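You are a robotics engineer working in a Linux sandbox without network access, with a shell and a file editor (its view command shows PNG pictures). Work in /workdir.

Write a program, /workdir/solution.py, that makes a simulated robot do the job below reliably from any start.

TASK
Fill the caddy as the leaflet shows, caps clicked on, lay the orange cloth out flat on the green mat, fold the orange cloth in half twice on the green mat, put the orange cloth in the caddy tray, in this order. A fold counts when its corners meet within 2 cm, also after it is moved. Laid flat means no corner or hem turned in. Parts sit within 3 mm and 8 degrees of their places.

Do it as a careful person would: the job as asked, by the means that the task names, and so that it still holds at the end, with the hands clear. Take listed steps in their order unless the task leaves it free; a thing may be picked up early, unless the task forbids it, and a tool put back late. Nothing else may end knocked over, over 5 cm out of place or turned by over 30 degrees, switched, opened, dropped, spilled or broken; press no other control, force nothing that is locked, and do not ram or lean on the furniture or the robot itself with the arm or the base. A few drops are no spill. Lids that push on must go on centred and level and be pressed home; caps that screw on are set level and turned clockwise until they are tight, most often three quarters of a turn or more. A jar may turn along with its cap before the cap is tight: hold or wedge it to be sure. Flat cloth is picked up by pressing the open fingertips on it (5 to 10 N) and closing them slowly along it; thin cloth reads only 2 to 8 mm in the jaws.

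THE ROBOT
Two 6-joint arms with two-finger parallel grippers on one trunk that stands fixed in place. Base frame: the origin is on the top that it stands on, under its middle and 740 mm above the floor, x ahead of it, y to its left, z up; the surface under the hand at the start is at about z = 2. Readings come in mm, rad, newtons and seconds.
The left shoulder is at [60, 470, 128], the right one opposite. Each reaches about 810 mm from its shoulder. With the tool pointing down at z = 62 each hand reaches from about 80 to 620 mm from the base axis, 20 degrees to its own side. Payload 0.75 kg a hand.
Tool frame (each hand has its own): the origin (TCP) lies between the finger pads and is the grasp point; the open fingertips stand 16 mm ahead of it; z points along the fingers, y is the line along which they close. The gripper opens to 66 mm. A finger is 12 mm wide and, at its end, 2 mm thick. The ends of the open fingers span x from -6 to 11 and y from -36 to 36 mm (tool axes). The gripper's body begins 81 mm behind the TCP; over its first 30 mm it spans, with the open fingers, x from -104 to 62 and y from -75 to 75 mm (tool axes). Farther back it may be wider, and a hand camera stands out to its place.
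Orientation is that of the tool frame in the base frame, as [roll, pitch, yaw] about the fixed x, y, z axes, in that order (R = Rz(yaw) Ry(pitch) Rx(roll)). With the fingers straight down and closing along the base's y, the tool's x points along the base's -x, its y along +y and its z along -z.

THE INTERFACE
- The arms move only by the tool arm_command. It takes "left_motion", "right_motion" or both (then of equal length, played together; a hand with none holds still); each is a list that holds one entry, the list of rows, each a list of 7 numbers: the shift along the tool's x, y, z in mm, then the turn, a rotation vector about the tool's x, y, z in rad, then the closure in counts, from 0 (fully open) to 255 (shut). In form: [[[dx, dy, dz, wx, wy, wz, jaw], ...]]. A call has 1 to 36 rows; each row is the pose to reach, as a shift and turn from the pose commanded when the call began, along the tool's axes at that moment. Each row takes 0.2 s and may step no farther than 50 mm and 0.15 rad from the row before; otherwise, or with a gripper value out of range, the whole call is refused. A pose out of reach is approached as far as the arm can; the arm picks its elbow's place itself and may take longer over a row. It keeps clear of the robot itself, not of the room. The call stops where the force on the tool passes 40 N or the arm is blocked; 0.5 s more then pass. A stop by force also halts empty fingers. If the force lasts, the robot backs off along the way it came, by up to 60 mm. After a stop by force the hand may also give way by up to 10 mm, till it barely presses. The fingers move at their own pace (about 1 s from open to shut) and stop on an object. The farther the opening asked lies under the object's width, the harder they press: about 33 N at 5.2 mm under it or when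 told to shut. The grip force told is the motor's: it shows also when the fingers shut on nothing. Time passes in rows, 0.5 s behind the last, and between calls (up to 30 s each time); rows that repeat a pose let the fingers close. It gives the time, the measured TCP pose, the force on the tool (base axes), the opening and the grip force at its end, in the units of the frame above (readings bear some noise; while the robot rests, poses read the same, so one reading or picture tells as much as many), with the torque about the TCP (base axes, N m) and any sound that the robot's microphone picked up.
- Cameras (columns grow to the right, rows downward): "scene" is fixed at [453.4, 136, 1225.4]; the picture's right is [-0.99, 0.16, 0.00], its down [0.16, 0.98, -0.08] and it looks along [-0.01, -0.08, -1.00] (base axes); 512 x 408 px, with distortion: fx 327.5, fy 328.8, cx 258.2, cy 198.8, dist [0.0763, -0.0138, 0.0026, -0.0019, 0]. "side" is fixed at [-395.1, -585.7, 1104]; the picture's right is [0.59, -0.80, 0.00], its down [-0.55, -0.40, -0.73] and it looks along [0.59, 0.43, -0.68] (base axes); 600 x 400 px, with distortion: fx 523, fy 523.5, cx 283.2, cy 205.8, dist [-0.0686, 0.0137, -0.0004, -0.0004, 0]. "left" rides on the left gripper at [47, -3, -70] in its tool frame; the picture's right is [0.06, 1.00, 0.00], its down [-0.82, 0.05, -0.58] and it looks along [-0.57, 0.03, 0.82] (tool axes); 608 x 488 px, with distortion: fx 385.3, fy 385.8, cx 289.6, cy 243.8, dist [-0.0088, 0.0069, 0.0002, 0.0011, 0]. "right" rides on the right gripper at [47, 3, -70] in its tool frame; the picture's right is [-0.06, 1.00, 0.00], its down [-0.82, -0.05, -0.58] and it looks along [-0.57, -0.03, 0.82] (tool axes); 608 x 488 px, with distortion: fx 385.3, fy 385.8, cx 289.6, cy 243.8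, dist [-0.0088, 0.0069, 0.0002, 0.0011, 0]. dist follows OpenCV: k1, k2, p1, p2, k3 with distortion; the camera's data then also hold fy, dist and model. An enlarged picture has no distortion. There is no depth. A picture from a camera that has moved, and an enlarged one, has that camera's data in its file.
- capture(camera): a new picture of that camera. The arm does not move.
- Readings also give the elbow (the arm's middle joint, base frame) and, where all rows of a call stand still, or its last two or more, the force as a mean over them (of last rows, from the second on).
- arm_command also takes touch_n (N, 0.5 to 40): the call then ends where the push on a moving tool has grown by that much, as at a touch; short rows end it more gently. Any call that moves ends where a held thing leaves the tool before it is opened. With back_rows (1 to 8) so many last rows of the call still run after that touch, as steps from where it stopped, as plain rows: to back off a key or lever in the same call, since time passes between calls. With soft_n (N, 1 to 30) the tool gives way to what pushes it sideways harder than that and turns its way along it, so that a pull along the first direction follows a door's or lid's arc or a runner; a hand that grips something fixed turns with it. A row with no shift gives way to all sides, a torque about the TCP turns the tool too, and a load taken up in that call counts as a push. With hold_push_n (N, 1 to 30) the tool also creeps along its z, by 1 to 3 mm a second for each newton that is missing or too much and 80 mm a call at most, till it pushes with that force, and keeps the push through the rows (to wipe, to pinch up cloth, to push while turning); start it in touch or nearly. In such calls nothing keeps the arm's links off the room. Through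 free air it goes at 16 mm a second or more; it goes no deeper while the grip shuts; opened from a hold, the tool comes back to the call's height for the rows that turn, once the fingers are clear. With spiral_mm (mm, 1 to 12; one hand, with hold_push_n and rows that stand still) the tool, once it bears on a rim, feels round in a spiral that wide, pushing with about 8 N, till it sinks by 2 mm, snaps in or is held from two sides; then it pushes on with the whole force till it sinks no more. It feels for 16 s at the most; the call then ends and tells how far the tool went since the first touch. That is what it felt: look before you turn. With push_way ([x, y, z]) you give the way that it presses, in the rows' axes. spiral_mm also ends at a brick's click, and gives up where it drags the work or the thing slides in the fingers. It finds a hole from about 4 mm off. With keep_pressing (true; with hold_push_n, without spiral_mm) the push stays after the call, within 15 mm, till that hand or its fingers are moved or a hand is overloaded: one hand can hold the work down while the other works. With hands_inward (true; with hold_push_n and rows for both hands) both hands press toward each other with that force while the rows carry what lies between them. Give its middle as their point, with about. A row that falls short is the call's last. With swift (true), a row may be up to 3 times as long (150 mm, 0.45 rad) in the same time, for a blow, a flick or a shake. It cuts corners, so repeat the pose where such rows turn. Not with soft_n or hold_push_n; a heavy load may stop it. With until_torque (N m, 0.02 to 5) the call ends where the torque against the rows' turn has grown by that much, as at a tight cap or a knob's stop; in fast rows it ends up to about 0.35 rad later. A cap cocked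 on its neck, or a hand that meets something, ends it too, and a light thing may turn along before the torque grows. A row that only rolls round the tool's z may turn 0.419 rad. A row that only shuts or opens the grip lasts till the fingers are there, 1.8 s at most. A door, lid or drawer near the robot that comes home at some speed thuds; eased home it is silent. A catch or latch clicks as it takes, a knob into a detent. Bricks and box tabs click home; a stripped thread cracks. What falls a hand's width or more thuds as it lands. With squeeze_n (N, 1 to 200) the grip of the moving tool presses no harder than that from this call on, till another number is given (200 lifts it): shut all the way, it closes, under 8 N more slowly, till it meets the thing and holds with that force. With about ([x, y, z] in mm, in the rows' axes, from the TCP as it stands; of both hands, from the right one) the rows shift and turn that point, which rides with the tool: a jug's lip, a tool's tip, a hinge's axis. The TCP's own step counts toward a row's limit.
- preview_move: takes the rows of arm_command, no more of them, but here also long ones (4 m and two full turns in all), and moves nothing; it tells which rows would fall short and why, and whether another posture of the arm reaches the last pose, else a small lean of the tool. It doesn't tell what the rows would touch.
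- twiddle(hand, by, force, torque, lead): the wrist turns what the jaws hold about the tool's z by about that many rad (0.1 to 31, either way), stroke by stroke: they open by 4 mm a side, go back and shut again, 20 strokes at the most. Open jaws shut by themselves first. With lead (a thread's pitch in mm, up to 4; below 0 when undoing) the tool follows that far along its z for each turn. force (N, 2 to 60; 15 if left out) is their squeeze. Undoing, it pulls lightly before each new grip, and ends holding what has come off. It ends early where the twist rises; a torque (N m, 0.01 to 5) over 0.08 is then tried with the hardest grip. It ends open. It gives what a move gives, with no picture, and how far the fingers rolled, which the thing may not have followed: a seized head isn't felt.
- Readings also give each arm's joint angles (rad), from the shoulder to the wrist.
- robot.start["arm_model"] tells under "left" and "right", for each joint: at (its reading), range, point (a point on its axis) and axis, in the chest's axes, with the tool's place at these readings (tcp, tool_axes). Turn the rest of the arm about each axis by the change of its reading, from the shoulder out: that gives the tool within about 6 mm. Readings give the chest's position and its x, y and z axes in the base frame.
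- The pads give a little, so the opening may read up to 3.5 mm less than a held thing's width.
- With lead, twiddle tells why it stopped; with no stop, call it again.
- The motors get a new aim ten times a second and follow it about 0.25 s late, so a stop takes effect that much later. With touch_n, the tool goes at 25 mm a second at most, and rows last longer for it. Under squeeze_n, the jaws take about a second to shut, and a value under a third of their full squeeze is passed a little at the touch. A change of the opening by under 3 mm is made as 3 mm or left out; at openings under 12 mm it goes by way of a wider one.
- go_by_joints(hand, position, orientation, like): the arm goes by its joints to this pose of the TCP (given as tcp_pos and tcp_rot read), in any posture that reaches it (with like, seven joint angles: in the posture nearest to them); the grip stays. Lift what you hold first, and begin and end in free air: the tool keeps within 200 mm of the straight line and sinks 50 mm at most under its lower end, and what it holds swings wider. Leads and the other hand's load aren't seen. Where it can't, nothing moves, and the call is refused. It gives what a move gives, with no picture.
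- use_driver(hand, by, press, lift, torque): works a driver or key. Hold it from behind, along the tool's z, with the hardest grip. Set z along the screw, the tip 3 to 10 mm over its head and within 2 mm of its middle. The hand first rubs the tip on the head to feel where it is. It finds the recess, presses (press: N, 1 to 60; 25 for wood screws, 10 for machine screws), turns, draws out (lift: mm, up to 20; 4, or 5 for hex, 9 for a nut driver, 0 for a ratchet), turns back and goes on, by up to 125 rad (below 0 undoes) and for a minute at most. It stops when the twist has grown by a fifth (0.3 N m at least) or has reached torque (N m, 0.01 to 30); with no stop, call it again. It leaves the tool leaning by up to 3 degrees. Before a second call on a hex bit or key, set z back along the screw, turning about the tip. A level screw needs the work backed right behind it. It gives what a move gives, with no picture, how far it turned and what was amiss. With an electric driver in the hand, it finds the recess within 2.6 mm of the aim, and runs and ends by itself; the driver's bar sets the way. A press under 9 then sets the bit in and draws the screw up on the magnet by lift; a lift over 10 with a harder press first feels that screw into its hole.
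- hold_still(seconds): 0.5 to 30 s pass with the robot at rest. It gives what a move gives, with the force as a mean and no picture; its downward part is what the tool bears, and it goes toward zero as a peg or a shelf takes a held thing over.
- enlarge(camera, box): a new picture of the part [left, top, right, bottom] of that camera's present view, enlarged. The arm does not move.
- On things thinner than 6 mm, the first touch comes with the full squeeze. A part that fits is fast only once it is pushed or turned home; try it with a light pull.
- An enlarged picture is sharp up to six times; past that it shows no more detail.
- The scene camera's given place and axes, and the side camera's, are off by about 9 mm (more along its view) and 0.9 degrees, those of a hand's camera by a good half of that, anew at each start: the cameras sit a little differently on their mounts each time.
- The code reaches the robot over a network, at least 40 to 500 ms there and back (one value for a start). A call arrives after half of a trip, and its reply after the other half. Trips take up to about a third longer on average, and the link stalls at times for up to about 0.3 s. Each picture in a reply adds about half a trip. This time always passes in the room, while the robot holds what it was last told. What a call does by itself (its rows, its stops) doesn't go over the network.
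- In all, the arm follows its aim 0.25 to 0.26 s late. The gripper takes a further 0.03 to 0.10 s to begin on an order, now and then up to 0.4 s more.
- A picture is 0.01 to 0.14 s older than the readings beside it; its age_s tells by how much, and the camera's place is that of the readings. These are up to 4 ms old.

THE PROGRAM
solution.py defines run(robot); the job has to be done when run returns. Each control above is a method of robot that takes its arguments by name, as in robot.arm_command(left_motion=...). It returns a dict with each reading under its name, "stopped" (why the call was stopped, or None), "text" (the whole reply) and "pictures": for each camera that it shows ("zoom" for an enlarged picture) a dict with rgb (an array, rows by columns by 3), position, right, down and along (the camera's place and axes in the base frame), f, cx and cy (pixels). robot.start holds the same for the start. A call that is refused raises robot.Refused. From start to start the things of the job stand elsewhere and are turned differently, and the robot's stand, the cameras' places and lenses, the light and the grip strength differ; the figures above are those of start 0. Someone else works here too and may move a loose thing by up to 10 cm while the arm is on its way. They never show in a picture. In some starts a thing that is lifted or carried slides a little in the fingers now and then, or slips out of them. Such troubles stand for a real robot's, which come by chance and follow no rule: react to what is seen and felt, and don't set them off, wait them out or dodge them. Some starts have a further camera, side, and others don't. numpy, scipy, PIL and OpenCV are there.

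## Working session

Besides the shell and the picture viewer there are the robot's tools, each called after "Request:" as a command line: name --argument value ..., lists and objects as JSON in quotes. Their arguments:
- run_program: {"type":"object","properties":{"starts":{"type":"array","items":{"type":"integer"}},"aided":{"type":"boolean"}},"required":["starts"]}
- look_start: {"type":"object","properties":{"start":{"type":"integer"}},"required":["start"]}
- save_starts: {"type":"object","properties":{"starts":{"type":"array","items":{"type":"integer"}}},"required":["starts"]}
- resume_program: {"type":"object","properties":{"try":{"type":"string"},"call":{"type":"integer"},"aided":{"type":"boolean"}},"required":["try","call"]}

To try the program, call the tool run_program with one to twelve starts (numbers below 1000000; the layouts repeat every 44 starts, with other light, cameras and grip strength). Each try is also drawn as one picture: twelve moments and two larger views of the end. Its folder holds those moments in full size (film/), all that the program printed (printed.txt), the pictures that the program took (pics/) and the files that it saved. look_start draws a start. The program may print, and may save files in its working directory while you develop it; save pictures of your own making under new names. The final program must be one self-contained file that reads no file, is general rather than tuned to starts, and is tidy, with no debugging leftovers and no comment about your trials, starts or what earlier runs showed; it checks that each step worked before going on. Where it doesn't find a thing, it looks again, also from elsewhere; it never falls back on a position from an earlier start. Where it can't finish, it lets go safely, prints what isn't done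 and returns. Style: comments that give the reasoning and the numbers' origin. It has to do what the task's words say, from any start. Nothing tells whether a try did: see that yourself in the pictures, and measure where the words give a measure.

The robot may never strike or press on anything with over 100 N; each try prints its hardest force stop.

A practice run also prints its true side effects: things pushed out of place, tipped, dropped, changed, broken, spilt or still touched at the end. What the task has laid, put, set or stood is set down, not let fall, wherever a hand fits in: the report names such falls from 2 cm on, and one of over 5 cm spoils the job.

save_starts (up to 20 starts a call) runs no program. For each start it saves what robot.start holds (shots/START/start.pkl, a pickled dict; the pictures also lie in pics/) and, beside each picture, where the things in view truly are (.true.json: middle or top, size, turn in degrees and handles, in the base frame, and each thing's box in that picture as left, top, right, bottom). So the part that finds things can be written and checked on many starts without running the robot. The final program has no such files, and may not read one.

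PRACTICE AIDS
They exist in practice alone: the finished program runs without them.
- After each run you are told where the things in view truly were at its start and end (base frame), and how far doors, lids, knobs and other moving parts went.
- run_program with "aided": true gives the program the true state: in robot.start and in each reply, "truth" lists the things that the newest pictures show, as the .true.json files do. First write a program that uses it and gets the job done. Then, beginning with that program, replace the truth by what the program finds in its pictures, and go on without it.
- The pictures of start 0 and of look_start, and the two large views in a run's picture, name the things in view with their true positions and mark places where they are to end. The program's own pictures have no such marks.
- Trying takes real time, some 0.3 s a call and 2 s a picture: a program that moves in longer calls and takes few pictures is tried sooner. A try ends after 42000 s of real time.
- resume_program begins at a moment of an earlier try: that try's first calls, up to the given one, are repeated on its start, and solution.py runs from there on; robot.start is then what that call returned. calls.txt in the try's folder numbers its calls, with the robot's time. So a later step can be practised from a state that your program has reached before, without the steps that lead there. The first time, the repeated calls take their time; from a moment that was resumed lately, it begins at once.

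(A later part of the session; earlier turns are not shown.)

```bash
cd /workdir; cat > summ.py <<'E'
import json,pickle,glob,os
for s in sorted(int(x) for x in os.listdir('shots')):
    st=pickle.load(open(f'shots/{s}/start.pkl','rb'))
    T=json.load(open(f'shots/{s}/pics/000_scene.true.json'))['things']
    print('==',s,list(st['pictures']),'L',st['left_tcp_pos'],'R',st['right_tcp_pos'],'chest',st['chest position'], 'cam',st['pictures']['scene']['position'])
    o=[]
    for t in T:
        n=t['name']
        if any(k in n for k in ['spray','pot','brush','tube']):
            o.append(f"{n}:{[int(v) for v in t['centre'][:2]]}{[int(v) for v in t['size'][1:]]}")
        elif 'cloth' in n: o.append(f"\n   {n}:{t['centre']} top{t['top_z']} open{t['lies_open']}")
        elif 'mat' in n or 'tray' in n: o.append(f"{n}:{t['top']} {t['size']} {t['yaw']}")
    print('  ',' '.join(o))
E
python3 summ.py
```

```text
== 0 ['scene', 'right', 'left', 'side'] L [298.3, 743.6, 205.5] R [342.0, -83.2, 233.5] chest [0.1, 0.1, 128.0] cam [ 453.4  136.  1225.4]
   screen spray:[521, 206][30, 90] putty pot:[591, 72][38, 43] red dust brush:[535, 291][15, 78] yellow swab tube:[617, 315][18, 70] teal spray cap:[651, 364][25, 25] purple pot cap:[592, 159][38, 10] black tube cap:[646, 234][19, 14] 
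   orange cloth:[360.0, -372.0, 21.0] top66.0 open0.24 green mat:[374.0, -40.0, 2.0] [416.0, 346.0] -90.0 caddy tray:[306.0, 280.0, 4.0] [192.0, 192.0] -90.0
== 1 ['scene', 'right', 'left', 'side'] L [308.9, 733.3, 204.1] R [335.2, -106.0, 212.6] chest [-0.2, -0.2, 128.0] cam [  80.3 -157.4 1147.9]
   screen spray:[573, 208][30, 90] putty pot:[521, 387][38, 43] red dust brush:[519, 222][15, 78] yellow swab tube:[658, 302][18, 70] teal spray cap:[674, 208][25, 25] purple pot cap:[593, 134][38, 10] black tube cap:[538, 263][19, 14] 
   orange cloth:[294.0, -382.0, 20.0] top63.0 open0.2 green mat:[374.0, -40.0, 2.0] [416.0, 346.0] -90.0 caddy tray:[306.0, 280.0, 4.0] [192.0, 192.0] -90.0
== 2 ['scene', 'right', 'left', 'side'] L [307.5, 737.5, 272.9] R [332.3, -114.2, 212.6] chest [0.1, -0.1, 128.0] cam [  20.1 -792.9 1167.1]
   screen spray:[657, 304][30, 90] putty pot:[499, 484][38, 43] red dust brush:[663, 216][15, 78] yellow swab tube:[504, 308][18, 70] teal spray cap:[672, 74][25, 25] purple pot cap:[609, 366][38, 10] black tube cap:[547, 377][19, 14] 
   orange cloth:[294.0, -376.0, 21.0] top52.0 open0.22 green mat:[374.0, -40.0, 2.0] [416.0, 346.0] -90.0 caddy tray:[306.0, 280.0, 4.0] [192.0, 192.0] -90.0
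== 3 ['scene', 'right', 'left', 'side'] L [291.5, 750.9, 263.0] R [342.1, -79.9, 212.3] chest [-0.2, 0.0, 128.1] cam [ -83.8   51.1 1501.2]
   screen spray:[657, 239][30, 90] putty pot:[585, 358][38, 43] red dust brush:[504, 371][15, 78] yellow swab tube:[523, 313][18, 70] teal spray cap:[686, 397][25, 25] purple pot cap:[633, 92][38, 10] black tube cap:[713, 249][19, 14] 
   orange cloth:[344.0, -389.0, 18.0] top47.0 open0.24 green mat:[374.0, -40.0, 2.0] [416.0, 346.0] -90.0 caddy tray:[306.0, 280.0, 4.0] [192.0, 192.0] -90.0
== 4 ['scene', 'right', 'left', 'side'] L [320.7, 722.6, 226.2] R [319.8, -149.6, 272.9] chest [0.1, -0.2, 128.1] cam [ 608.4   50.2 1198.5]
   screen spray:[591, 235][30, 90] putty pot:[669, 275][38, 43] red dust brush:[560, 317][15, 78] yellow swab tube:[461, 411][18, 70] teal spray cap:[656, -19][25, 25] purple pot cap:[680, 442][38, 10] black tube cap:[689, 157][19, 14] 
   orange cloth:[283.0, -396.0, 15.0] top52.0 open0.21 green mat:[374.0, -40.0, 2.0] [416.0, 346.0] -90.0 caddy tray:[306.0, 280.0, 4.0] [192.0, 192.0] -90.0
== 5 ['scene', 'right', 'left', 'side'] L [372.1, 188.4, 213.1] R [331.5, -118.3, 212.8] chest [0.1, -0.0, 128.0] cam [  76.3 -829.3  483. ]
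   screen spray:[532, 505][30, 90] putty pot:[546, 335][38, 43] red dust brush:[575, 276][15, 78] yellow swab tube:[516, 231][18, 70] teal spray cap:[621, 288][25, 25] purple pot cap:[640, 168][38, 10] black tube cap:[624, 67][19, 14] 
   orange cloth:[403.0, -366.0, 23.0] top53.0 open0.2 green mat:[374.0, -40.0, 2.0] [416.0, 346.0] -90.0 caddy tray:[306.0, 280.0, 4.0] [192.0, 192.0] -90.0
== 6 ['scene', 'right', 'left', 'side'] L [305.3, 737.0, 207.3] R [320.2, -146.1, 213.2] chest [-0.0, 0.1, 128.0] cam [ 611.6 -112.9 1175.9]
   screen spray:[626, 192][30, 90] putty pot:[661, 333][38, 43] red dust brush:[544, 225][15, 78] yellow swab tube:[550, 187][18, 70] teal spray cap:[594, 269][25, 25] purple pot cap:[574, 327][38, 10] black tube cap:[533, 275][19, 14] 
   orange cloth:[353.0, -388.0, 20.0] top74.0 open0.19 green mat:[374.0, -40.0, 2.0] [416.0, 346.0] -90.0 caddy tray:[306.0, 280.0, 4.0] [192.0, 192.0] -90.0
== 7 ['scene', 'right', 'left', 'side'] L [297.8, 743.4, 203.9] R [334.0, -111.7, 253.3] chest [0.2, -0.0, 127.9] cam [  -2.3   25.4 1150.2]
   screen spray:[516, 224][30, 90] putty pot:[618, 28][38, 43] red dust brush:[602, 236][15, 78] yellow swab tube:[598, 448][18, 70] teal spray cap:[697, 256][25, 25] purple pot cap:[524, 317][38, 10] black tube cap:[540, 388][19, 14] 
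   orange cloth:[391.0, -390.0, 26.0] top62.0 open0.18 green mat:[374.0, -40.0, 2.0] [416.0, 346.0] -90.0 caddy tray:[306.0, 280.0, 4.0] [192.0, 192.0] -90.0
== 8 ['scene', 'right', 'left', 'side'] L [289.2, 751.8, 230.2] R [340.5, -89.0, 250.1] chest [0.1, 0.0, 128.0] cam [ 445.8  184.7 1238.7]
   screen spray:[603, 230][30, 90] putty pot:[671, 176][38, 43] red dust brush:[507, 371][15, 78] yellow swab tube:[606, 311][18, 70] teal spray cap:[584, 369][25, 25] purple pot cap:[482, 476][38, 10] black tube cap:[676, 293][19, 14] 
   orange cloth:[357.0, -375.0, 19.0] top55.0 open0.2 green mat:[374.0, -40.0, 2.0] [416.0, 346.0] -90.0 caddy tray:[306.0, 280.0, 4.0] [192.0, 192.0] -90.0
== 9 ['scene', 'right', 'left', 'side'] L [284.5, 757.1, 276.3] R [340.0, -89.9, 251.4] chest [-0.0, 0.1, 127.9] cam [  -3.7  212.  1170.4]
   screen spray:[560, 211][30, 90] putty pot:[559, 459][38, 43] red dust brush:[542, 346][15, 78] yellow swab tube:[657, 203][18, 70] teal spray cap:[474, 450][25, 25] purple pot cap:[633, 7][38, 10] black tube cap:[635, 327][19, 14] 
   orange cloth:[354.0, -392.0, 23.0] top59.0 open0.21 green mat:[374.0, -40.0, 2.0] [416.0, 346.0] -90.0 caddy tray:[306.0, 280.0, 4.0] [192.0, 192.0] -90.0
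== 10 ['scene', 'right', 'left', 'side'] L [320.4, 723.3, 230.3] R [330.9, -119.7, 213.2] chest [0.0, -0.0, 127.8] cam [  62.2  -98.4 1186.6]
   screen spray:[661, 253][30, 90] putty pot:[625, -15][38, 43] red dust brush:[581, 103][15, 78] yellow swab tube:[577, 416][18, 70] teal spray cap:[543, 273][25, 25] purple pot cap:[538, 167][38, 10] black tube cap:[475, 413][19, 14] 
   orange cloth:[324.0, -454.0, 23.0] top65.0 open0.19 green mat:[374.0, -90.0, 2.0] [416.0, 346.0] -90.0 caddy tray:[306.0, 230.0, 4.0] [192.0, 192.0] -90.0
== 11 ['scene', 'right', 'left', 'side'] L [293.7, 198.3, 309.0] R [341.5, -80.7, 211.8] chest [0.2, 0.2, 127.9] cam [ 585.7  -80.2 1097.5]
   screen spray:[623, 422][30, 90] putty pot:[612, 196][38, 43] red dust brush:[704, 196][15, 78] yellow swab tube:[589, 7][18, 70] teal spray cap:[431, 436][25, 25] purple pot cap:[541, 332][38, 10] black tube cap:[515, 190][19, 14] 
   orange cloth:[355.0, -373.0, 21.0] top52.0 open0.23 green mat:[374.0, -40.0, 2.0] [416.0, 346.0] -90.0 caddy tray:[306.0, 280.0, 4.0] [192.0, 192.0] -90.0
== 12 ['scene', 'right', 'left', 'side'] L [243.9, 663.7, 286.9] R [324.5, -136.5, 213.1] chest [-0.0, 0.2, 128.0] cam [  60.7  -18.4 1144.6]
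   screen spray:[616, 227][30, 90] putty pot:[511, 449][38, 43] red dust brush:[582, 305][15, 78] yellow swab tube:[664, 218][18, 70] teal spray cap:[691, 88][25, 25] purple pot cap:[677, 414][38, 10] black tube cap:[516, 287][19, 14] 
   orange cloth:[324.0, -394.0, 20.0] top52.0 open0.26 green mat:[374.0, -40.0, 2.0] [416.0, 346.0] -90.0 caddy tray:[306.0, 280.0, 4.0] [192.0, 192.0] -90.0
== 13 ['scene', 'right', 'left', 'side'] L [287.6, 752.3, 203.8] R [335.4, -104.6, 212.8] chest [-0.1, 0.2, 128.0] cam [  36.4   14.2 1170. ]
   screen spray:[681, 254][30, 90] putty pot:[616, 117][38, 43] red dust brush:[582, 268][15, 78] yellow swab tube:[583, 363][18, 70] teal spray cap:[429, 434][25, 25] purple pot cap:[535, 209][38, 10] black tube cap:[569, 314][19, 14] 
   orange cloth:[386.0, -373.0, 19.0] top55.0 open0.23 green mat:[374.0, -40.0, 2.0] [416.0, 346.0] -90.0 caddy tray:[306.0, 280.0, 4.0] [192.0, 192.0] -90.0
== 14 ['scene', 'right', 'left', 'side'] L [323.1, 719.4, 203.8] R [332.5, -115.0, 212.8] chest [0.0, 0.1, 128.1] cam [  49.6 -111.3 1136.3]
   screen spray:[506, 259][30, 90] putty pot:[670, 296][38, 43] red dust brush:[524, 202][15, 78] yellow swab tube:[524, 508][18, 70] teal spray cap:[695, 86][25, 25] purple pot cap:[565, 392][38, 10] black tube cap:[594, 86][19, 14] 
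   orange cloth:[421.0, -372.0, 23.0] top69.0 open0.19 green mat:[374.0, -40.0, 2.0] [416.0, 346.0] -90.0 caddy tray:[306.0, 280.0, 4.0] [192.0, 192.0] -90.0
== 15 ['scene', 'right', 'left', 'side'] L [298.9, 742.4, 202.2] R [337.2, -99.3, 212.6] chest [0.0, 0.3, 128.1] cam [ 351.8  250.6 1232.8]
   screen spray:[578, 92][30, 90] putty pot:[630, 370][38, 43] red dust brush:[497, 315][15, 78] yellow swab tube:[506, 264][18, 70] teal spray cap:[663, 233][25, 25] purple pot cap:[597, 161][38, 10] black tube cap:[570, 430][19, 14] 
   orange cloth:[320.0, -345.0, 23.0] top63.0 open0.24 green mat:[374.0, -40.0, 2.0] [416.0, 346.0] -90.0 caddy tray:[306.0, 280.0, 4.0] [192.0, 192.0] -90.0
== 16 ['scene', 'right', 'left', 'side'] L [303.1, 183.4, 293.7] R [280.5, -63.5, 243.7] chest [0.2, -0.1, 128.1] cam [ -75.6 -112.5 1365.2]
   screen spray:[448, 431][30, 90] putty pot:[663, 89][38, 43] red dust brush:[613, 228][15, 78] yellow swab tube:[588, 101][18, 70] teal spray cap:[518, 399][25, 25] purple pot cap:[534, 261][38, 10] black tube cap:[702, 144][19, 14] 
   orange cloth:[346.0, -385.0, 18.0] top50.0 open0.23 green mat:[374.0, -40.0, 2.0] [416.0, 346.0] -90.0 caddy tray:[306.0, 280.0, 4.0] [192.0, 192.0] -90.0
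== 17 ['scene', 'right', 'left', 'side'] L [317.9, 724.7, 204.4] R [334.7, -106.2, 212.3] chest [0.0, -0.1, 128.0] cam [-157.2   77.8 1472.7]
   screen spray:[661, 227][30, 90] putty pot:[469, 432][38, 43] red dust brush:[622, 286][15, 78] yellow swab tube:[684, 315][18, 70] teal spray cap:[629, -5][25, 25] purple pot cap:[544, 409][38, 10] black tube cap:[512, 223][19, 14] 
   orange cloth:[299.0, -368.0, 21.0] top58.0 open0.2 green mat:[374.0, -40.0, 2.0] [416.0, 346.0] -90.0 caddy tray:[306.0, 280.0, 4.0] [192.0, 192.0] -90.0
== 18 ['scene', 'right', 'left', 'side'] L [292.6, 748.3, 206.1] R [335.8, -104.7, 249.4] chest [-0.0, 0.0, 127.9] cam [ -55.5  176.3 1147. ]
   screen spray:[642, 363][30, 90] putty pot:[633, 48][38, 43] red dust brush:[665, 168][15, 78] yellow swab tube:[502, 368][18, 70] teal spray cap:[634, 217][25, 25] purple pot cap:[566, 214][38, 10] black tube cap:[555, 462][19, 14] 
   orange cloth:[299.0, -410.0, 18.0] top66.0 open0.19 green mat:[374.0, -40.0, 2.0] [416.0, 346.0] -90.0 caddy tray:[306.0, 280.0, 4.0] [192.0, 192.0] -90.0
== 19 ['scene', 'right', 'left', 'side'] L [303.2, 738.6, 204.3] R [338.1, -97.1, 212.0] chest [0.1, 0.1, 128.1] cam [ 559.9  326.3 1563.3]
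   screen spray:[699, 282][30, 90] putty pot:[658, 363][38, 43] red dust brush:[547, 263][15, 78] yellow swab tube:[508, 252][18, 70] teal spray cap:[502, 379][25, 25] purple pot cap:[485, 478][38, 10] black tube cap:[686, 82][19, 14] 
   orange cloth:[356.0, -383.0, 25.0] top57.0 open0.2 green mat:[374.0, -40.0, 2.0] [416.0, 346.0] -90.0 caddy tray:[306.0, 280.0, 4.0] [192.0, 192.0] -90.0
== 20 ['scene', 'right', 'left', 'side'] L [300.3, 741.7, 203.6] R [326.8, -131.0, 212.6] chest [-0.1, -0.1, 128.0] cam [ 517.4  -77.3 1202.7]
   screen spray:[635, 235][30, 90] putty pot:[658, 302][38, 43] red dust brush:[555, 322][15, 78] yellow swab tube:[471, 419][18, 70] teal spray cap:[544, 216][25, 25] purple pot cap:[666, 93][38, 10] black tube cap:[563, 284][19, 14] 
   orange cloth:[346.0, -404.0, 20.0] top64.0 open0.21 green mat:[374.0, -40.0, 2.0] [416.0, 346.0] -90.0 caddy tray:[306.0, 280.0, 4.0] [192.0, 192.0] -90.0
== 21 ['scene', 'right', 'left', 'side'] L [326.1, 718.9, 264.7] R [320.3, -145.6, 213.3] chest [-0.0, -0.0, 127.9] cam [ 529.9  -48.4 1196.6]
   screen spray:[571, 129][30, 90] putty pot:[572, 346][38, 43] red dust brush:[609, 178][15, 78] yellow swab tube:[513, 279][18, 70] teal spray cap:[661, -25][25, 25] purple pot cap:[555, 451][38, 10] black tube cap:[693, 315][19, 14] 
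   orange cloth:[361.0, -381.0, 20.0] top50.0 open0.21 green mat:[374.0, -40.0, 2.0] [416.0, 346.0] -90.0 caddy tray:[306.0, 280.0, 4.0] [192.0, 192.0] -90.0
== 22 ['scene', 'right', 'left', 'side'] L [304.6, 738.3, 228.6] R [327.2, -130.6, 234.2] chest [0.0, -0.1, 127.9] cam [-138.9  210.9 1486.6]
   screen spray:[578, 436][30, 90] putty pot:[495, 419][38, 43] red dust brush:[691, 193][15, 78] yellow swab tube:[664, 59][18, 70] teal spray cap:[680, 261][25, 25] purple pot cap:[534, 332][38, 10] black tube cap:[606, 118][19, 14] 
   orange cloth:[316.0, -370.0, 20.0] top50.0 open0.2 green mat:[374.0, -40.0, 2.0] [416.0, 346.0] -90.0 caddy tray:[306.0, 280.0, 4.0] [192.0, 192.0] -90.0
== 23 ['scene', 'right', 'left', 'side'] L [272.5, 763.8, 204.4] R [346.1, -56.8, 211.4] chest [0.1, -0.0, 128.0] cam [ -94.4 -155.1 1471.9]
   screen spray:[544, 489][30, 90] putty pot:[690, 401][38, 43] red dust brush:[511, 373][15, 78] yellow swab tube:[607, -20][18, 70] teal spray cap:[603, 351][25, 25] purple pot cap:[588, 234][38, 10] black tube cap:[511, 289][19, 14] 
   orange cloth:[412.0, -379.0, 21.0] top51.0 open0.2 green mat:[374.0, -40.0, 2.0] [416.0, 346.0] -90.0 caddy tray:[306.0, 280.0, 4.0] [192.0, 192.0] -90.0
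== 24 ['scene', 'right', 'left', 'side'] L [307.6, 735.6, 204.5] R [319.0, -148.4, 213.6] chest [0.2, -0.1, 127.9] cam [ 411.9  378.  1200.4]
   screen spray:[584, 177][30, 90] putty pot:[555, 332][38, 43] red dust brush:[607, 271][15, 78] yellow swab tube:[665, 385][18, 70] teal spray cap:[701, 255][25, 25] purple pot cap:[659, 123][38, 10] black tube cap:[555, 232][19, 14] 
   orange cloth:[344.0, -384.0, 25.0] top53.0 open0.2 green mat:[374.0, -40.0, 2.0] [416.0, 346.0] -90.0 caddy tray:[306.0, 280.0, 4.0] [192.0, 192.0] -90.0
== 25 ['scene', 'right', 'left', 'side'] L [303.8, 738.9, 206.0] R [325.7, -133.8, 213.0] chest [-0.1, 0.1, 128.0] cam [   4.8   50.  1179.6]
   screen spray:[523, 353][30, 90] putty pot:[592, 37][38, 43] red dust brush:[584, 171][15, 78] yellow swab tube:[564, 403][18, 70] teal spray cap:[631, 314][25, 25] purple pot cap:[448, 496][38, 10] black tube cap:[625, 169][19, 14] 
   orange cloth:[298.0, -379.0, 21.0] top52.0 open0.19 green mat:[374.0, -40.0, 2.0] [416.0, 346.0] -90.0 caddy tray:[306.0, 280.0, 4.0] [192.0, 192.0] -90.0
== 26 ['scene', 'right', 'left', 'side'] L [321.3, 724.1, 275.9] R [335.0, -107.0, 212.9] chest [0.0, 0.1, 128.0] cam [ 145.7   24.4 1217.8]
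   screen spray:[660, 297][30, 90] putty pot:[688, 61][38, 43] red dust brush:[600, 271][15, 78] yellow swab tube:[629, 79][18, 70] teal spray cap:[524, 273][25, 25] purple pot cap:[522, 198][38, 10] black tube cap:[626, 201][19, 14] 
   orange cloth:[350.0, -439.0, 21.0] top77.0 open0.2 green mat:[374.0, -90.0, 2.0] [416.0, 346.0] -90.0 caddy tray:[306.0, 230.0, 4.0] [192.0, 192.0] -90.0
== 27 ['scene', 'right', 'left', 'side'] L [281.1, 758.9, 249.0] R [338.8, -91.9, 212.4] chest [-0.0, -0.1, 127.9] cam [  44.7  129.  1193.8]
   screen spray:[500, 492][30, 90] putty pot:[608, 114][38, 43] red dust brush:[520, 355][15, 78] yellow swab tube:[602, 309][18, 70] teal spray cap:[517, 272][25, 25] purple pot cap:[655, 300][38, 10] black tube cap:[577, 251][19, 14] 
   orange cloth:[366.0, -406.0, 23.0] top77.0 open0.19 green mat:[374.0, -40.0, 2.0] [416.0, 346.0] -90.0 caddy tray:[306.0, 280.0, 4.0] [192.0, 192.0] -90.0
== 28 ['scene', 'right', 'left', 'side'] L [296.7, 744.5, 204.1] R [340.4, -87.8, 211.9] chest [0.1, -0.0, 128.3] cam [ 611.9  219.1 1208. ]
   screen spray:[592, 451][30, 90] putty pot:[582, 339][38, 43] red dust brush:[527, 243][15, 78] yellow swab tube:[538, 406][18, 70] teal spray cap:[596, 281][25, 25] purple pot cap:[675, 304][38, 10] black tube cap:[634, 146][19, 14] 
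   orange cloth:[348.0, -407.0, 23.0] top58.0 open0.19 green mat:[374.0, -40.0, 2.0] [416.0, 346.0] -90.0 caddy tray:[306.0, 280.0, 4.0] [192.0, 192.0] -90.0
== 29 ['scene', 'right', 'left', 'side'] L [303.8, 739.9, 238.1] R [332.6, -114.7, 212.6] chest [-0.1, -0.1, 127.9] cam [ -70.4   37.1 1499.1]
   screen spray:[554, 343][30, 90] putty pot:[561, 200][38, 43] red dust brush:[641, 221][15, 78] yellow swab tube:[607, 331][18, 70] teal spray cap:[536, 421][25, 25] purple pot cap:[691, 248][38, 10] black tube cap:[680, 28][19, 14] 
   orange cloth:[306.0, -405.0, 24.0] top59.0 open0.18 green mat:[374.0, -40.0, 2.0] [416.0, 346.0] -90.0 caddy tray:[306.0, 280.0, 4.0] [192.0, 192.0] -90.0
== 30 ['scene', 'right', 'left', 'side'] L [304.0, 738.7, 202.3] R [336.5, -101.2, 212.0] chest [-0.0, -0.1, 128.1] cam [ 293.7  -13.4 1212.5]
   screen spray:[530, 428][30, 90] putty pot:[589, 208][38, 43] red dust brush:[716, 187][15, 78] yellow swab tube:[676, 247][18, 70] teal spray cap:[535, 244][25, 25] purple pot cap:[676, 342][38, 10] black tube cap:[614, 148][19, 14] 
   orange cloth:[312.0, -373.0, 18.0] top70.0 open0.19 green mat:[374.0, -40.0, 2.0] [416.0, 346.0] -90.0 caddy tray:[306.0, 280.0, 4.0] [192.0, 192.0] -90.0
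== 31 ['scene', 'right', 'left', 'side'] L [414.0, 298.7, 213.8] R [332.2, -115.9, 212.7] chest [0.0, 0.0, 128.2] cam [ 139.5 -871.2  368. ]
   screen spray:[502, 470][30, 90] putty pot:[617, 107][38, 43] red dust brush:[541, 222][15, 78] yellow swab tube:[585, 271][18, 70] teal spray cap:[569, 355][25, 25] purple pot cap:[517, 391][38, 10] black tube cap:[682, 224][19, 14] 
   orange cloth:[279.0, -366.0, 17.0] top53.0 open0.21 green mat:[374.0, -40.0, 2.0] [416.0, 346.0] -90.0 caddy tray:[306.0, 280.0, 4.0] [192.0, 192.0] -90.0
== 32 ['scene', 'right', 'left', 'side'] L [307.5, 735.2, 202.6] R [326.1, -133.6, 242.2] chest [0.2, 0.0, 127.9] cam [ 526.9 -186.  1536.3]
   screen spray:[607, 75][30, 90] putty pot:[459, 470][38, 43] red dust brush:[529, 309][15, 78] yellow swab tube:[569, 312][18, 70] teal spray cap:[669, 373][25, 25] purple pot cap:[520, 366][38, 10] black tube cap:[583, 176][19, 14] 
   orange cloth:[373.0, -369.0, 20.0] top52.0 open0.19 green mat:[374.0, -40.0, 2.0] [416.0, 346.0] -90.0 caddy tray:[306.0, 280.0, 4.0] [192.0, 192.0] -90.0
== 33 ['scene', 'right', 'left', 'side'] L [326.3, 716.0, 202.8] R [327.4, -129.0, 212.7] chest [0.0, 0.3, 128.2] cam [ 401.  -136.2 1219.5]
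   screen spray:[662, 202][30, 90] putty pot:[614, 20][38, 43] red dust brush:[595, 236][15, 78] yellow swab tube:[582, 329][18, 70] teal spray cap:[538, 298][25, 25] purple pot cap:[594, 176][38, 10] black tube cap:[510, 179][19, 14] 
   orange cloth:[391.0, -422.0, 23.0] top53.0 open0.19 green mat:[374.0, -90.0, 2.0] [416.0, 346.0] -90.0 caddy tray:[306.0, 230.0, 4.0] [192.0, 192.0] -90.0
== 34 ['scene', 'right', 'left', 'side'] L [305.0, 737.0, 202.3] R [323.6, -137.1, 213.0] chest [0.0, 0.1, 128.0] cam [ 565.2  -54.2 1198.5]
   screen spray:[516, 246][30, 90] putty pot:[599, 368][38, 43] red dust brush:[598, 257][15, 78] yellow swab tube:[571, 456][18, 70] teal spray cap:[680, 275][25, 25] purple pot cap:[614, 80][38, 10] black tube cap:[553, 194][19, 14] 
   orange cloth:[302.0, -402.0, 19.0] top56.0 open0.22 green mat:[374.0, -40.0, 2.0] [416.0, 346.0] -90.0 caddy tray:[306.0, 280.0, 4.0] [192.0, 192.0] -90.0
== 35 ['scene', 'right', 'left', 'side'] L [319.0, 726.2, 257.5] R [330.9, -118.5, 212.7] chest [0.1, -0.0, 128.0] cam [ -89.3    5.5 1530.2]
   screen spray:[451, 414][30, 90] putty pot:[571, 286][38, 43] red dust brush:[499, 149][15, 78] yellow swab tube:[643, 376][18, 70] teal spray cap:[540, 384][25, 25] purple pot cap:[562, 190][38, 10] black tube cap:[576, 131][19, 14] 
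   orange cloth:[304.0, -434.0, 22.0] top57.0 open0.21 green mat:[374.0, -90.0, 2.0] [416.0, 346.0] -90.0 caddy tray:[306.0, 230.0, 4.0] [192.0, 192.0] -90.0
== 36 ['scene', 'right', 'left', 'side'] L [301.5, 186.3, 292.8] R [270.0, -98.0, 213.6] chest [0.0, -0.0, 127.9] cam [ -46.5 -161.2 1369.6]
   screen spray:[618, 164][30, 90] putty pot:[688, 89][38, 43] red dust brush:[696, 205][15, 78] yellow swab tube:[584, 274][18, 70] teal spray cap:[546, 399][25, 25] purple pot cap:[620, 97][38, 10] black tube cap:[515, 212][19, 14] 
   orange cloth:[389.0, -369.0, 25.0] top77.0 open0.18 green mat:[374.0, -40.0, 2.0] [416.0, 346.0] -90.0 caddy tray:[306.0, 280.0, 4.0] [192.0, 192.0] -90.0
== 37 ['scene', 'right', 'left', 'side'] L [294.8, 746.8, 205.0] R [333.2, -112.1, 212.6] chest [0.0, -0.1, 128.1] cam [ 361.4  -35.9 1226.7]
   screen spray:[565, 223][30, 90] putty pot:[597, 165][38, 43] red dust brush:[588, 272][15, 78] yellow swab tube:[564, 476][18, 70] teal spray cap:[636, 269][25, 25] purple pot cap:[632, 86][38, 10] black tube cap:[532, 400][19, 14] 
   orange cloth:[322.0, -387.0, 19.0] top68.0 open0.2 green mat:[374.0, -40.0, 2.0] [416.0, 346.0] -90.0 caddy tray:[306.0, 280.0, 4.0] [192.0, 192.0] -90.0
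== 38 ['scene', 'right', 'left', 'side'] L [359.0, 676.5, 228.3] R [366.1, -199.2, 213.5] chest [-0.1, 0.1, 127.8] cam [-155.7   96.1 1487.5]
   screen spray:[619, 83][30, 90] putty pot:[523, 134][38, 43] red dust brush:[509, 207][15, 78] yellow swab tube:[463, 348][18, 70] teal spray cap:[685, 154][25, 25] purple pot cap:[696, 227][38, 10] black tube cap:[686, 109][19, 14] 
   orange cloth:[315.0, -457.0, 21.0] top71.0 open0.2 green mat:[374.0, -140.0, 2.0] [416.0, 346.0] -90.0 caddy tray:[306.0, 180.0, 4.0] [192.0, 192.0] -90.0
== 39 ['scene', 'right', 'left', 'side'] L [359.9, 211.8, 213.4] R [324.7, -136.5, 267.0] chest [-0.1, -0.1, 128.2] cam [ 512.5  372.4 1434.9]
   screen spray:[449, 507][30, 90] putty pot:[683, 270][38, 43] red dust brush:[716, 157][15, 78] yellow swab tube:[636, 91][18, 70] teal spray cap:[595, 37][25, 25] purple pot cap:[561, 217][38, 10] black tube cap:[543, 271][19, 14] 
   orange cloth:[379.0, -393.0, 22.0] top59.0 open0.2 green mat:[374.0, -40.0, 2.0] [416.0, 346.0] -90.0 caddy tray:[306.0, 280.0, 4.0] [192.0, 192.0] -90.0
== 40 ['scene', 'right', 'left', 'side'] L [312.7, 730.0, 205.0] R [333.9, -110.3, 212.2] chest [-0.1, -0.0, 127.9] cam [  27.4   89.5 1166.6]
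   screen spray:[548, 324][30, 90] putty pot:[680, 113][38, 43] red dust brush:[645, 176][15, 78] yellow swab tube:[609, 254][18, 70] teal spray cap:[687, 263][25, 25] purple pot cap:[544, 379][38, 10] black tube cap:[610, 70][19, 14] 
   orange cloth:[284.0, -387.0, 21.0] top61.0 open0.2 green mat:[374.0, -40.0, 2.0] [416.0, 346.0] -90.0 caddy tray:[306.0, 280.0, 4.0] [192.0, 192.0] -90.0
== 41 ['scene', 'right', 'left', 'side'] L [297.7, 745.1, 239.1] R [328.3, -126.0, 212.5] chest [0.1, 0.1, 127.9] cam [  56.4  -27.1 1176.8]
   screen spray:[655, 308][30, 90] putty pot:[512, 250][38, 43] red dust brush:[630, 245][15, 78] yellow swab tube:[670, 234][18, 70] teal spray cap:[516, 396][25, 25] purple pot cap:[634, -9][38, 10] black tube cap:[611, 174][19, 14] 
   orange cloth:[323.0, -357.0, 20.0] top62.0 open0.22 green mat:[374.0, -40.0, 2.0] [416.0, 346.0] -90.0 caddy tray:[306.0, 280.0, 4.0] [192.0, 192.0] -90.0
== 42 ['scene', 'right', 'left', 'side'] L [296.7, 745.9, 230.2] R [334.0, -111.7, 256.3] chest [0.1, 0.1, 128.1] cam [  35.3  -38.6 1182.1]
   screen spray:[508, 270][30, 90] putty pot:[622, 175][38, 43] red dust brush:[541, 373][15, 78] yellow swab tube:[598, 416][18, 70] teal spray cap:[525, 460][25, 25] purple pot cap:[570, 252][38, 10] black tube cap:[580, 11][19, 14] 
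   orange cloth:[365.0, -398.0, 19.0] top49.0 open0.23 green mat:[374.0, -40.0, 2.0] [416.0, 346.0] -90.0 caddy tray:[306.0, 280.0, 4.0] [192.0, 192.0] -90.0
== 43 ['scene', 'right', 'left', 'side'] L [296.8, 745.7, 247.2] R [344.5, -69.6, 211.6] chest [-0.0, 0.1, 128.0] cam [  11.4  -64.9 1156.7]
   screen spray:[512, 368][30, 90] putty pot:[584, 221][38, 43] red dust brush:[654, 219][15, 78] yellow swab tube:[583, 168][18, 70] teal spray cap:[515, 257][25, 25] purple pot cap:[657, 139][38, 10] black tube cap:[648, 278][19, 14] 
   orange cloth:[388.0, -348.0, 26.0] top81.0 open0.2 green mat:[374.0, -40.0, 2.0] [416.0, 346.0] -90.0 caddy tray:[306.0, 280.0, 4.0] [192.0, 192.0] -90.0
== 44 ['scene', 'right', 'left', 'side'] L [298.0, 743.5, 204.4] R [340.1, -88.1, 212.2] chest [-0.1, 0.1, 127.9] cam [ 423.2  -25.  1214. ]
   screen spray:[521, 206][30, 90] putty pot:[591, 72][38, 43] red dust brush:[535, 291][15, 78] yellow swab tube:[616, 315][18, 70] teal spray cap:[651, 364][25, 25] purple pot cap:[592, 160][38, 10] black tube cap:[646, 234][19, 14] 
   orange cloth:[360.0, -372.0, 21.0] top66.0 open0.24 green mat:[374.0, -40.0, 2.0] [416.0, 346.0] -90.0 caddy tray:[306.0, 280.0, 4.0] [192.0, 192.0] -90.0
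== 45 ['scene', 'right', 'left', 'side'] L [308.9, 733.6, 203.2] R [339.9, -91.1, 232.3] chest [-0.0, -0.2, 128.1] cam [ 496.7  155.2 1227.4]
   screen spray:[573, 208][30, 90] putty pot:[521, 388][38, 43] red dust brush:[519, 222][15, 78] yellow swab tube:[658, 302][18, 70] teal spray cap:[674, 209][25, 25] purple pot cap:[593, 134][38, 10] black tube cap:[538, 264][19, 14] 
   orange cloth:[294.0, -382.0, 20.0] top63.0 open0.2 green mat:[374.0, -40.0, 2.0] [416.0, 346.0] -90.0 caddy tray:[306.0, 280.0, 4.0] [192.0, 192.0] -90.0
== 46 ['scene', 'right', 'left', 'side'] L [306.9, 737.4, 253.9] R [335.8, -103.6, 238.1] chest [-0.3, 0.1, 128.0] cam [-124.1  303.8 1482.8]
   screen spray:[657, 305][30, 90] putty pot:[499, 484][38, 43] red dust brush:[663, 216][15, 78] yellow swab tube:[504, 309][18, 70] teal spray cap:[672, 74][25, 25] purple pot cap:[609, 366][38, 10] black tube cap:[547, 377][19, 14] 
   orange cloth:[294.0, -376.0, 21.0] top52.0 open0.22 green mat:[374.0, -40.0, 2.0] [416.0, 346.0] -90.0 caddy tray:[306.0, 280.0, 4.0] [192.0, 192.0] -90.0
== 47 ['scene', 'right', 'left', 'side'] L [291.2, 750.1, 230.4] R [279.0, -68.7, 265.5] chest [0.0, 0.1, 128.2] cam [ 525.4  371.7 1203.7]
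   screen spray:[657, 239][30, 90] putty pot:[585, 358][38, 43] red dust brush:[504, 371][15, 78] yellow swab tube:[523, 313][18, 70] teal spray cap:[686, 397][25, 25] purple pot cap:[633, 92][38, 10] black tube cap:[713, 249][19, 14] 
   orange cloth:[344.0, -389.0, 18.0] top47.0 open0.24 green mat:[374.0, -40.0, 2.0] [416.0, 346.0] -90.0 caddy tray:[306.0, 280.0, 4.0] [192.0, 192.0] -90.0
== 88 ['scene', 'right', 'left', 'side'] L [298.0, 743.7, 205.3] R [344.0, -70.5, 211.9] chest [0.1, -0.0, 127.8] cam [ 458.   -78.9 1201.4]
   screen spray:[521, 206][30, 90] putty pot:[591, 72][38, 43] red dust brush:[535, 291][15, 78] yellow swab tube:[616, 315][18, 70] teal spray cap:[651, 364][25, 25] purple pot cap:[592, 160][38, 10] black tube cap:[646, 234][19, 14] 
   orange cloth:[360.0, -372.0, 21.0] top66.0 open0.24 green mat:[374.0, -40.0, 2.0] [416.0, 346.0] -90.0 caddy tray:[306.0, 280.0, 4.0] [192.0, 192.0] -90.0
== 89 ['scene', 'right', 'left', 'side'] L [309.7, 734.3, 261.4] R [339.8, -88.9, 212.5] chest [-0.1, 0.0, 128.1] cam [ 493.   -25.5 1569.9]
   screen spray:[573, 208][30, 90] putty pot:[521, 388][38, 43] red dust brush:[519, 222][15, 78] yellow swab tube:[658, 302][18, 70] teal spray cap:[674, 209][25, 25] purple pot cap:[593, 134][38, 10] black tube cap:[538, 264][19, 14] 
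   orange cloth:[294.0, -382.0, 20.0] top63.0 open0.2 green mat:[374.0, -40.0, 2.0] [416.0, 346.0] -90.0 caddy tray:[306.0, 280.0, 4.0] [192.0, 192.0] -90.0
```

```bash
cd /workdir; mkdir -p v; cat > mont.py <<'E'
import sys,cv2,numpy as np
def mont(files,out,cols=4,w=480,h=384,labels=None):
    ims=[]
    for i,f in enumerate(files):
        im=cv2.imread(f) if isinstance(f,str) else f
        s=min(w/im.shape[1],h/im.shape[0])
        im=cv2.resize(im,None,fx=s,fy=s,interpolation=cv2.INTER_AREA if s<1 else cv2.INTER_CUBIC)
        c=np.zeros((h,w,3),np.uint8); c[:im.shape[0],:im.shape[1]]=im[:h,:w]
        lab=labels[i] if labels else (f.split('/')[-1] if isinstance(f,str) else str(i))
        cv2.putText(c,str(lab),(4,16),0,0.5,(0,0,0),3);cv2.putText(c,str(lab),(4,16),0,0.5,(0,255,255),1)
        ims.append(c)
    while len(ims)%cols: ims.append(np.zeros((h,w,3),np.uint8))
    cv2.imwrite(out,np.vstack([np.hstack(ims[i:i+cols]) for i in range(0,len(ims),cols)]))
if __name__=='__main__':
    mont(sys.argv[5:],sys.argv[1],int(sys.argv[2]),int(sys.argv[3]),int(sys.argv[4]))
E
python3 -c "
from mont import *
S=[1,2,3,5,7,10,11,16,31,38,39,46]
mont([f'shots/{s}/pics/000_scene.png' for s in S],'v/a.png',4,480,384,S)
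mont([f'shots/{s}/pics/000_side.png' for s in S],'v/b.png',4,480,330,S)
"
```

```text
(no output)
```

View /workdir/v/a.png

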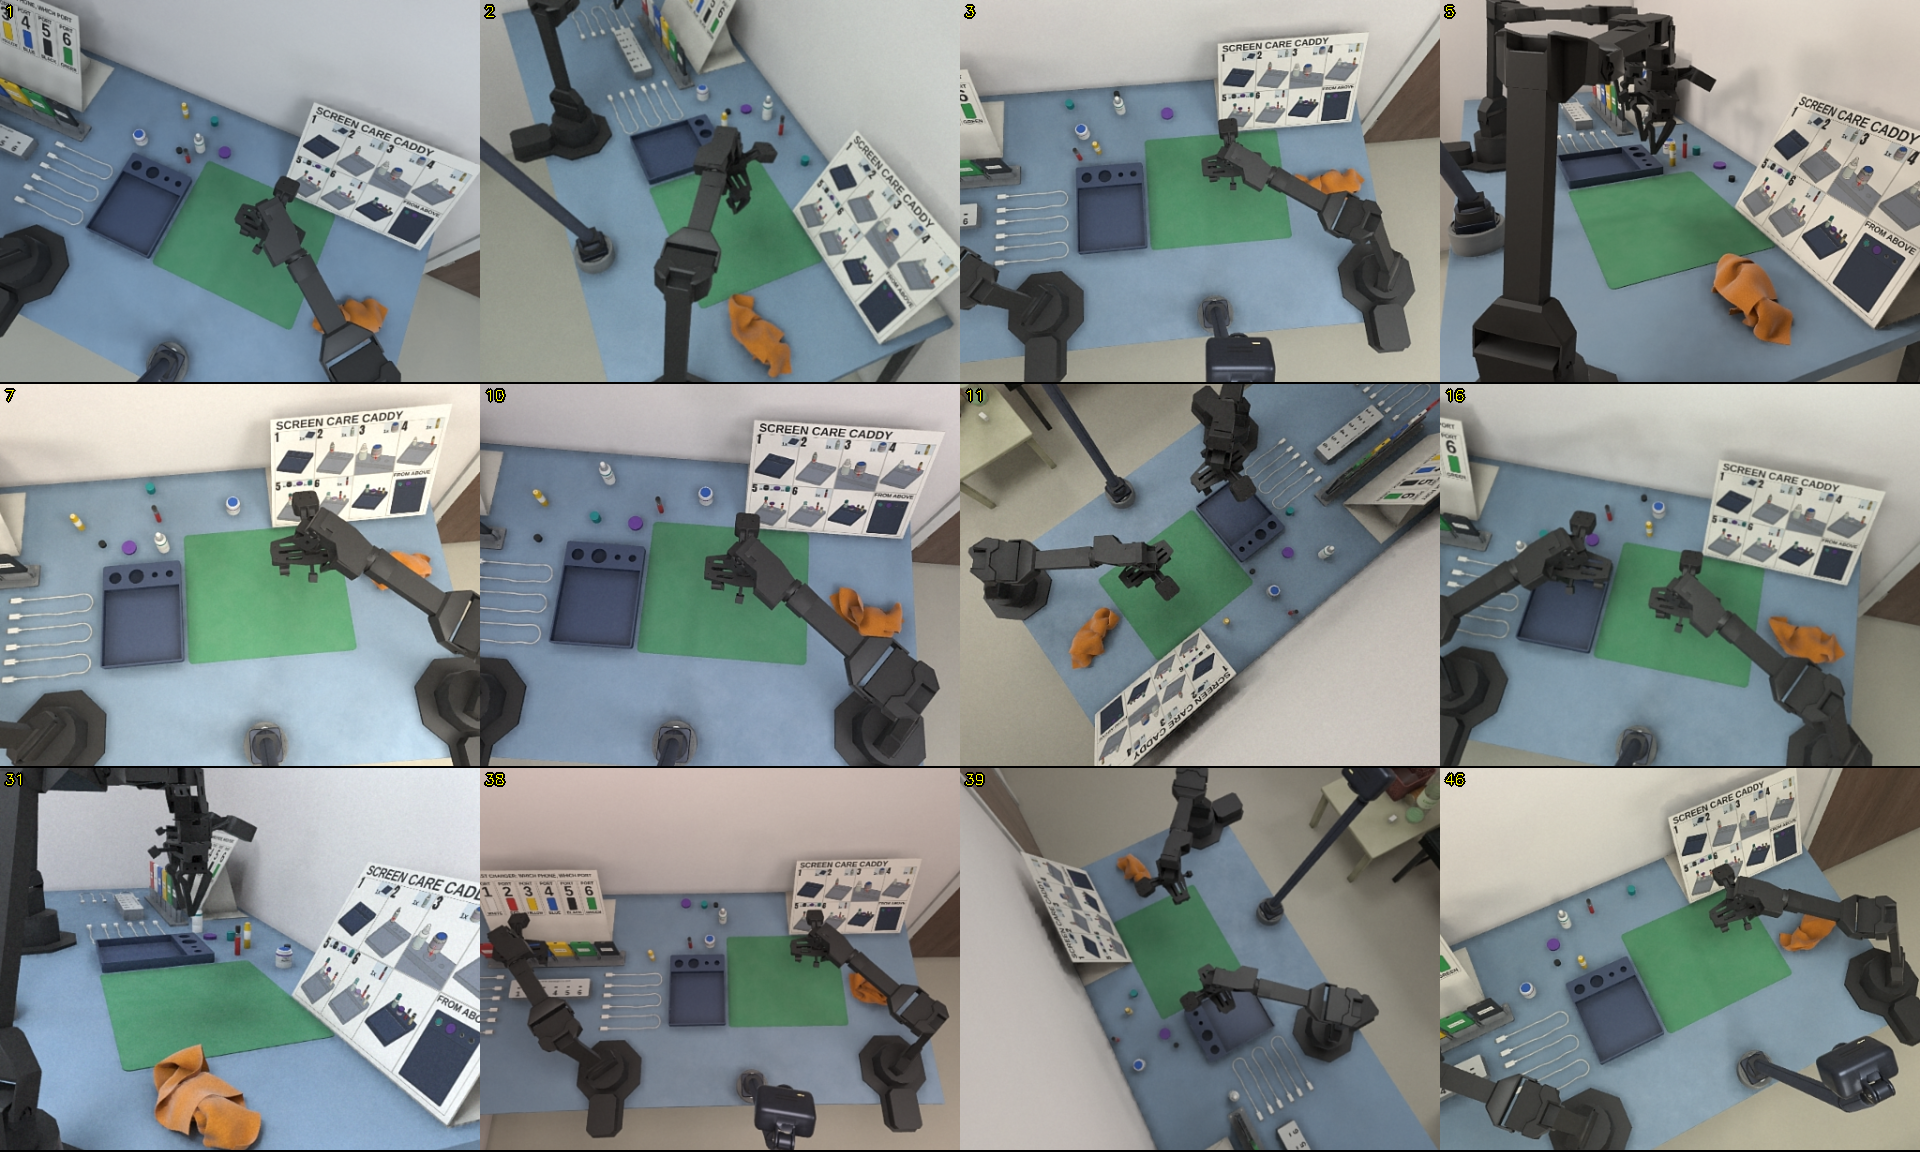

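View /workdir/v/b.png

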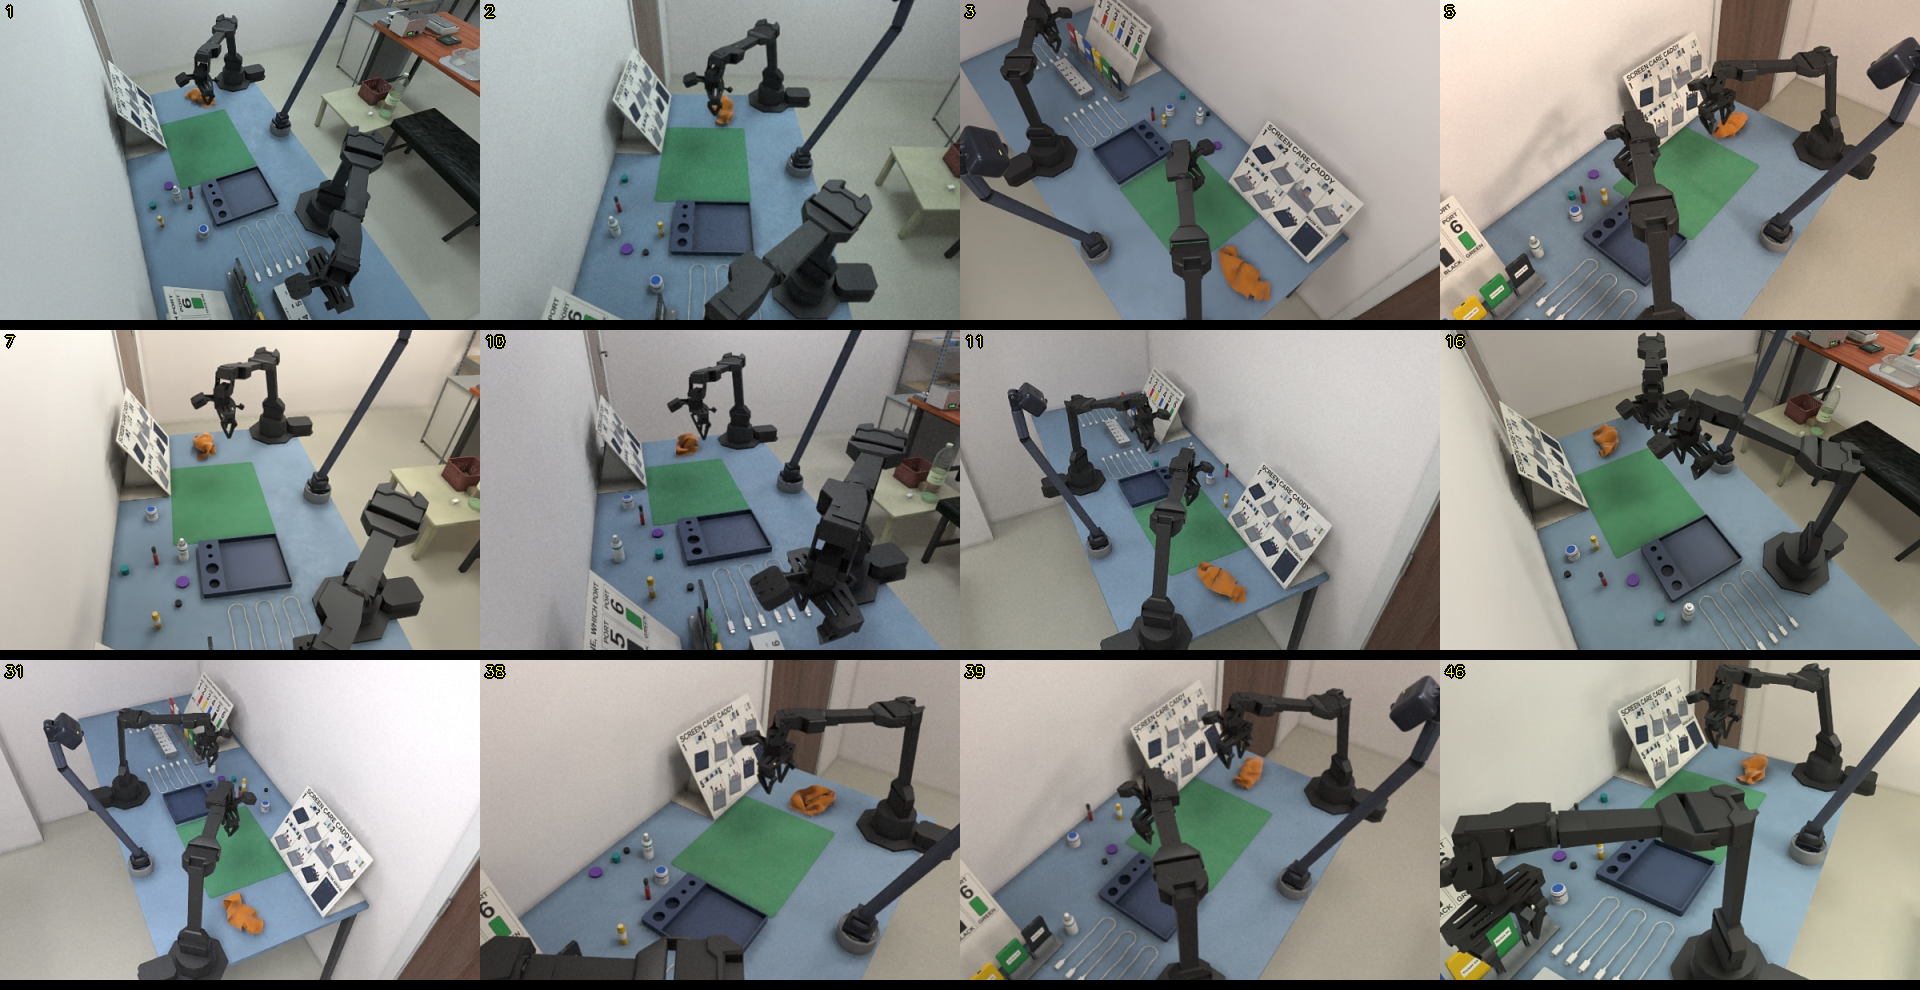

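```bash
cd /workdir; cat > solution.py <<'E'
import numpy as np, time
def run(robot):
    s=robot.start
    print(s.keys())
    print([m for m in dir(robot) if not m.startswith('_')])
    t=time.time()
    r=robot.enlarge(camera='scene',box=[280,15,490,165]); print(r['text']); print({k:(v if k!='rgb' else v.shape) for k,v in r['pictures']['zoom'].items()}, time.time()-t)
    r=robot.enlarge(camera='scene',box=[60,60,260,260])
    r=robot.enlarge(camera='scene',box=[100,170,200,250])
    r=robot.enlarge(camera='scene',box=[380,80,480,160])
    r=robot.enlarge(camera='scene',box=[290,80,390,160])
    r=robot.enlarge(camera='scene',box=[290,30,390,110])
    r=robot.enlarge(camera='scene',box=[380,30,490,110])
    t=time.time()
    r=robot.arm_command(right_motion=[[[0,0,-10,0,0,0,0]]]); print(r['text'], r.keys(), r['pictures'].keys(), time.time()-t)
    t=time.time()
    r=robot.capture(camera='left'); print(r['text'], r.keys(), time.time()-t)
    r=robot.preview_move(right_motion=[[[-400,0,100,0,0,0,0]]]); print(r['text'],r.keys())
    r=robot.hold_still(seconds=0.5); print(r['text'],r.keys())
E
```

```text
(no output)
```

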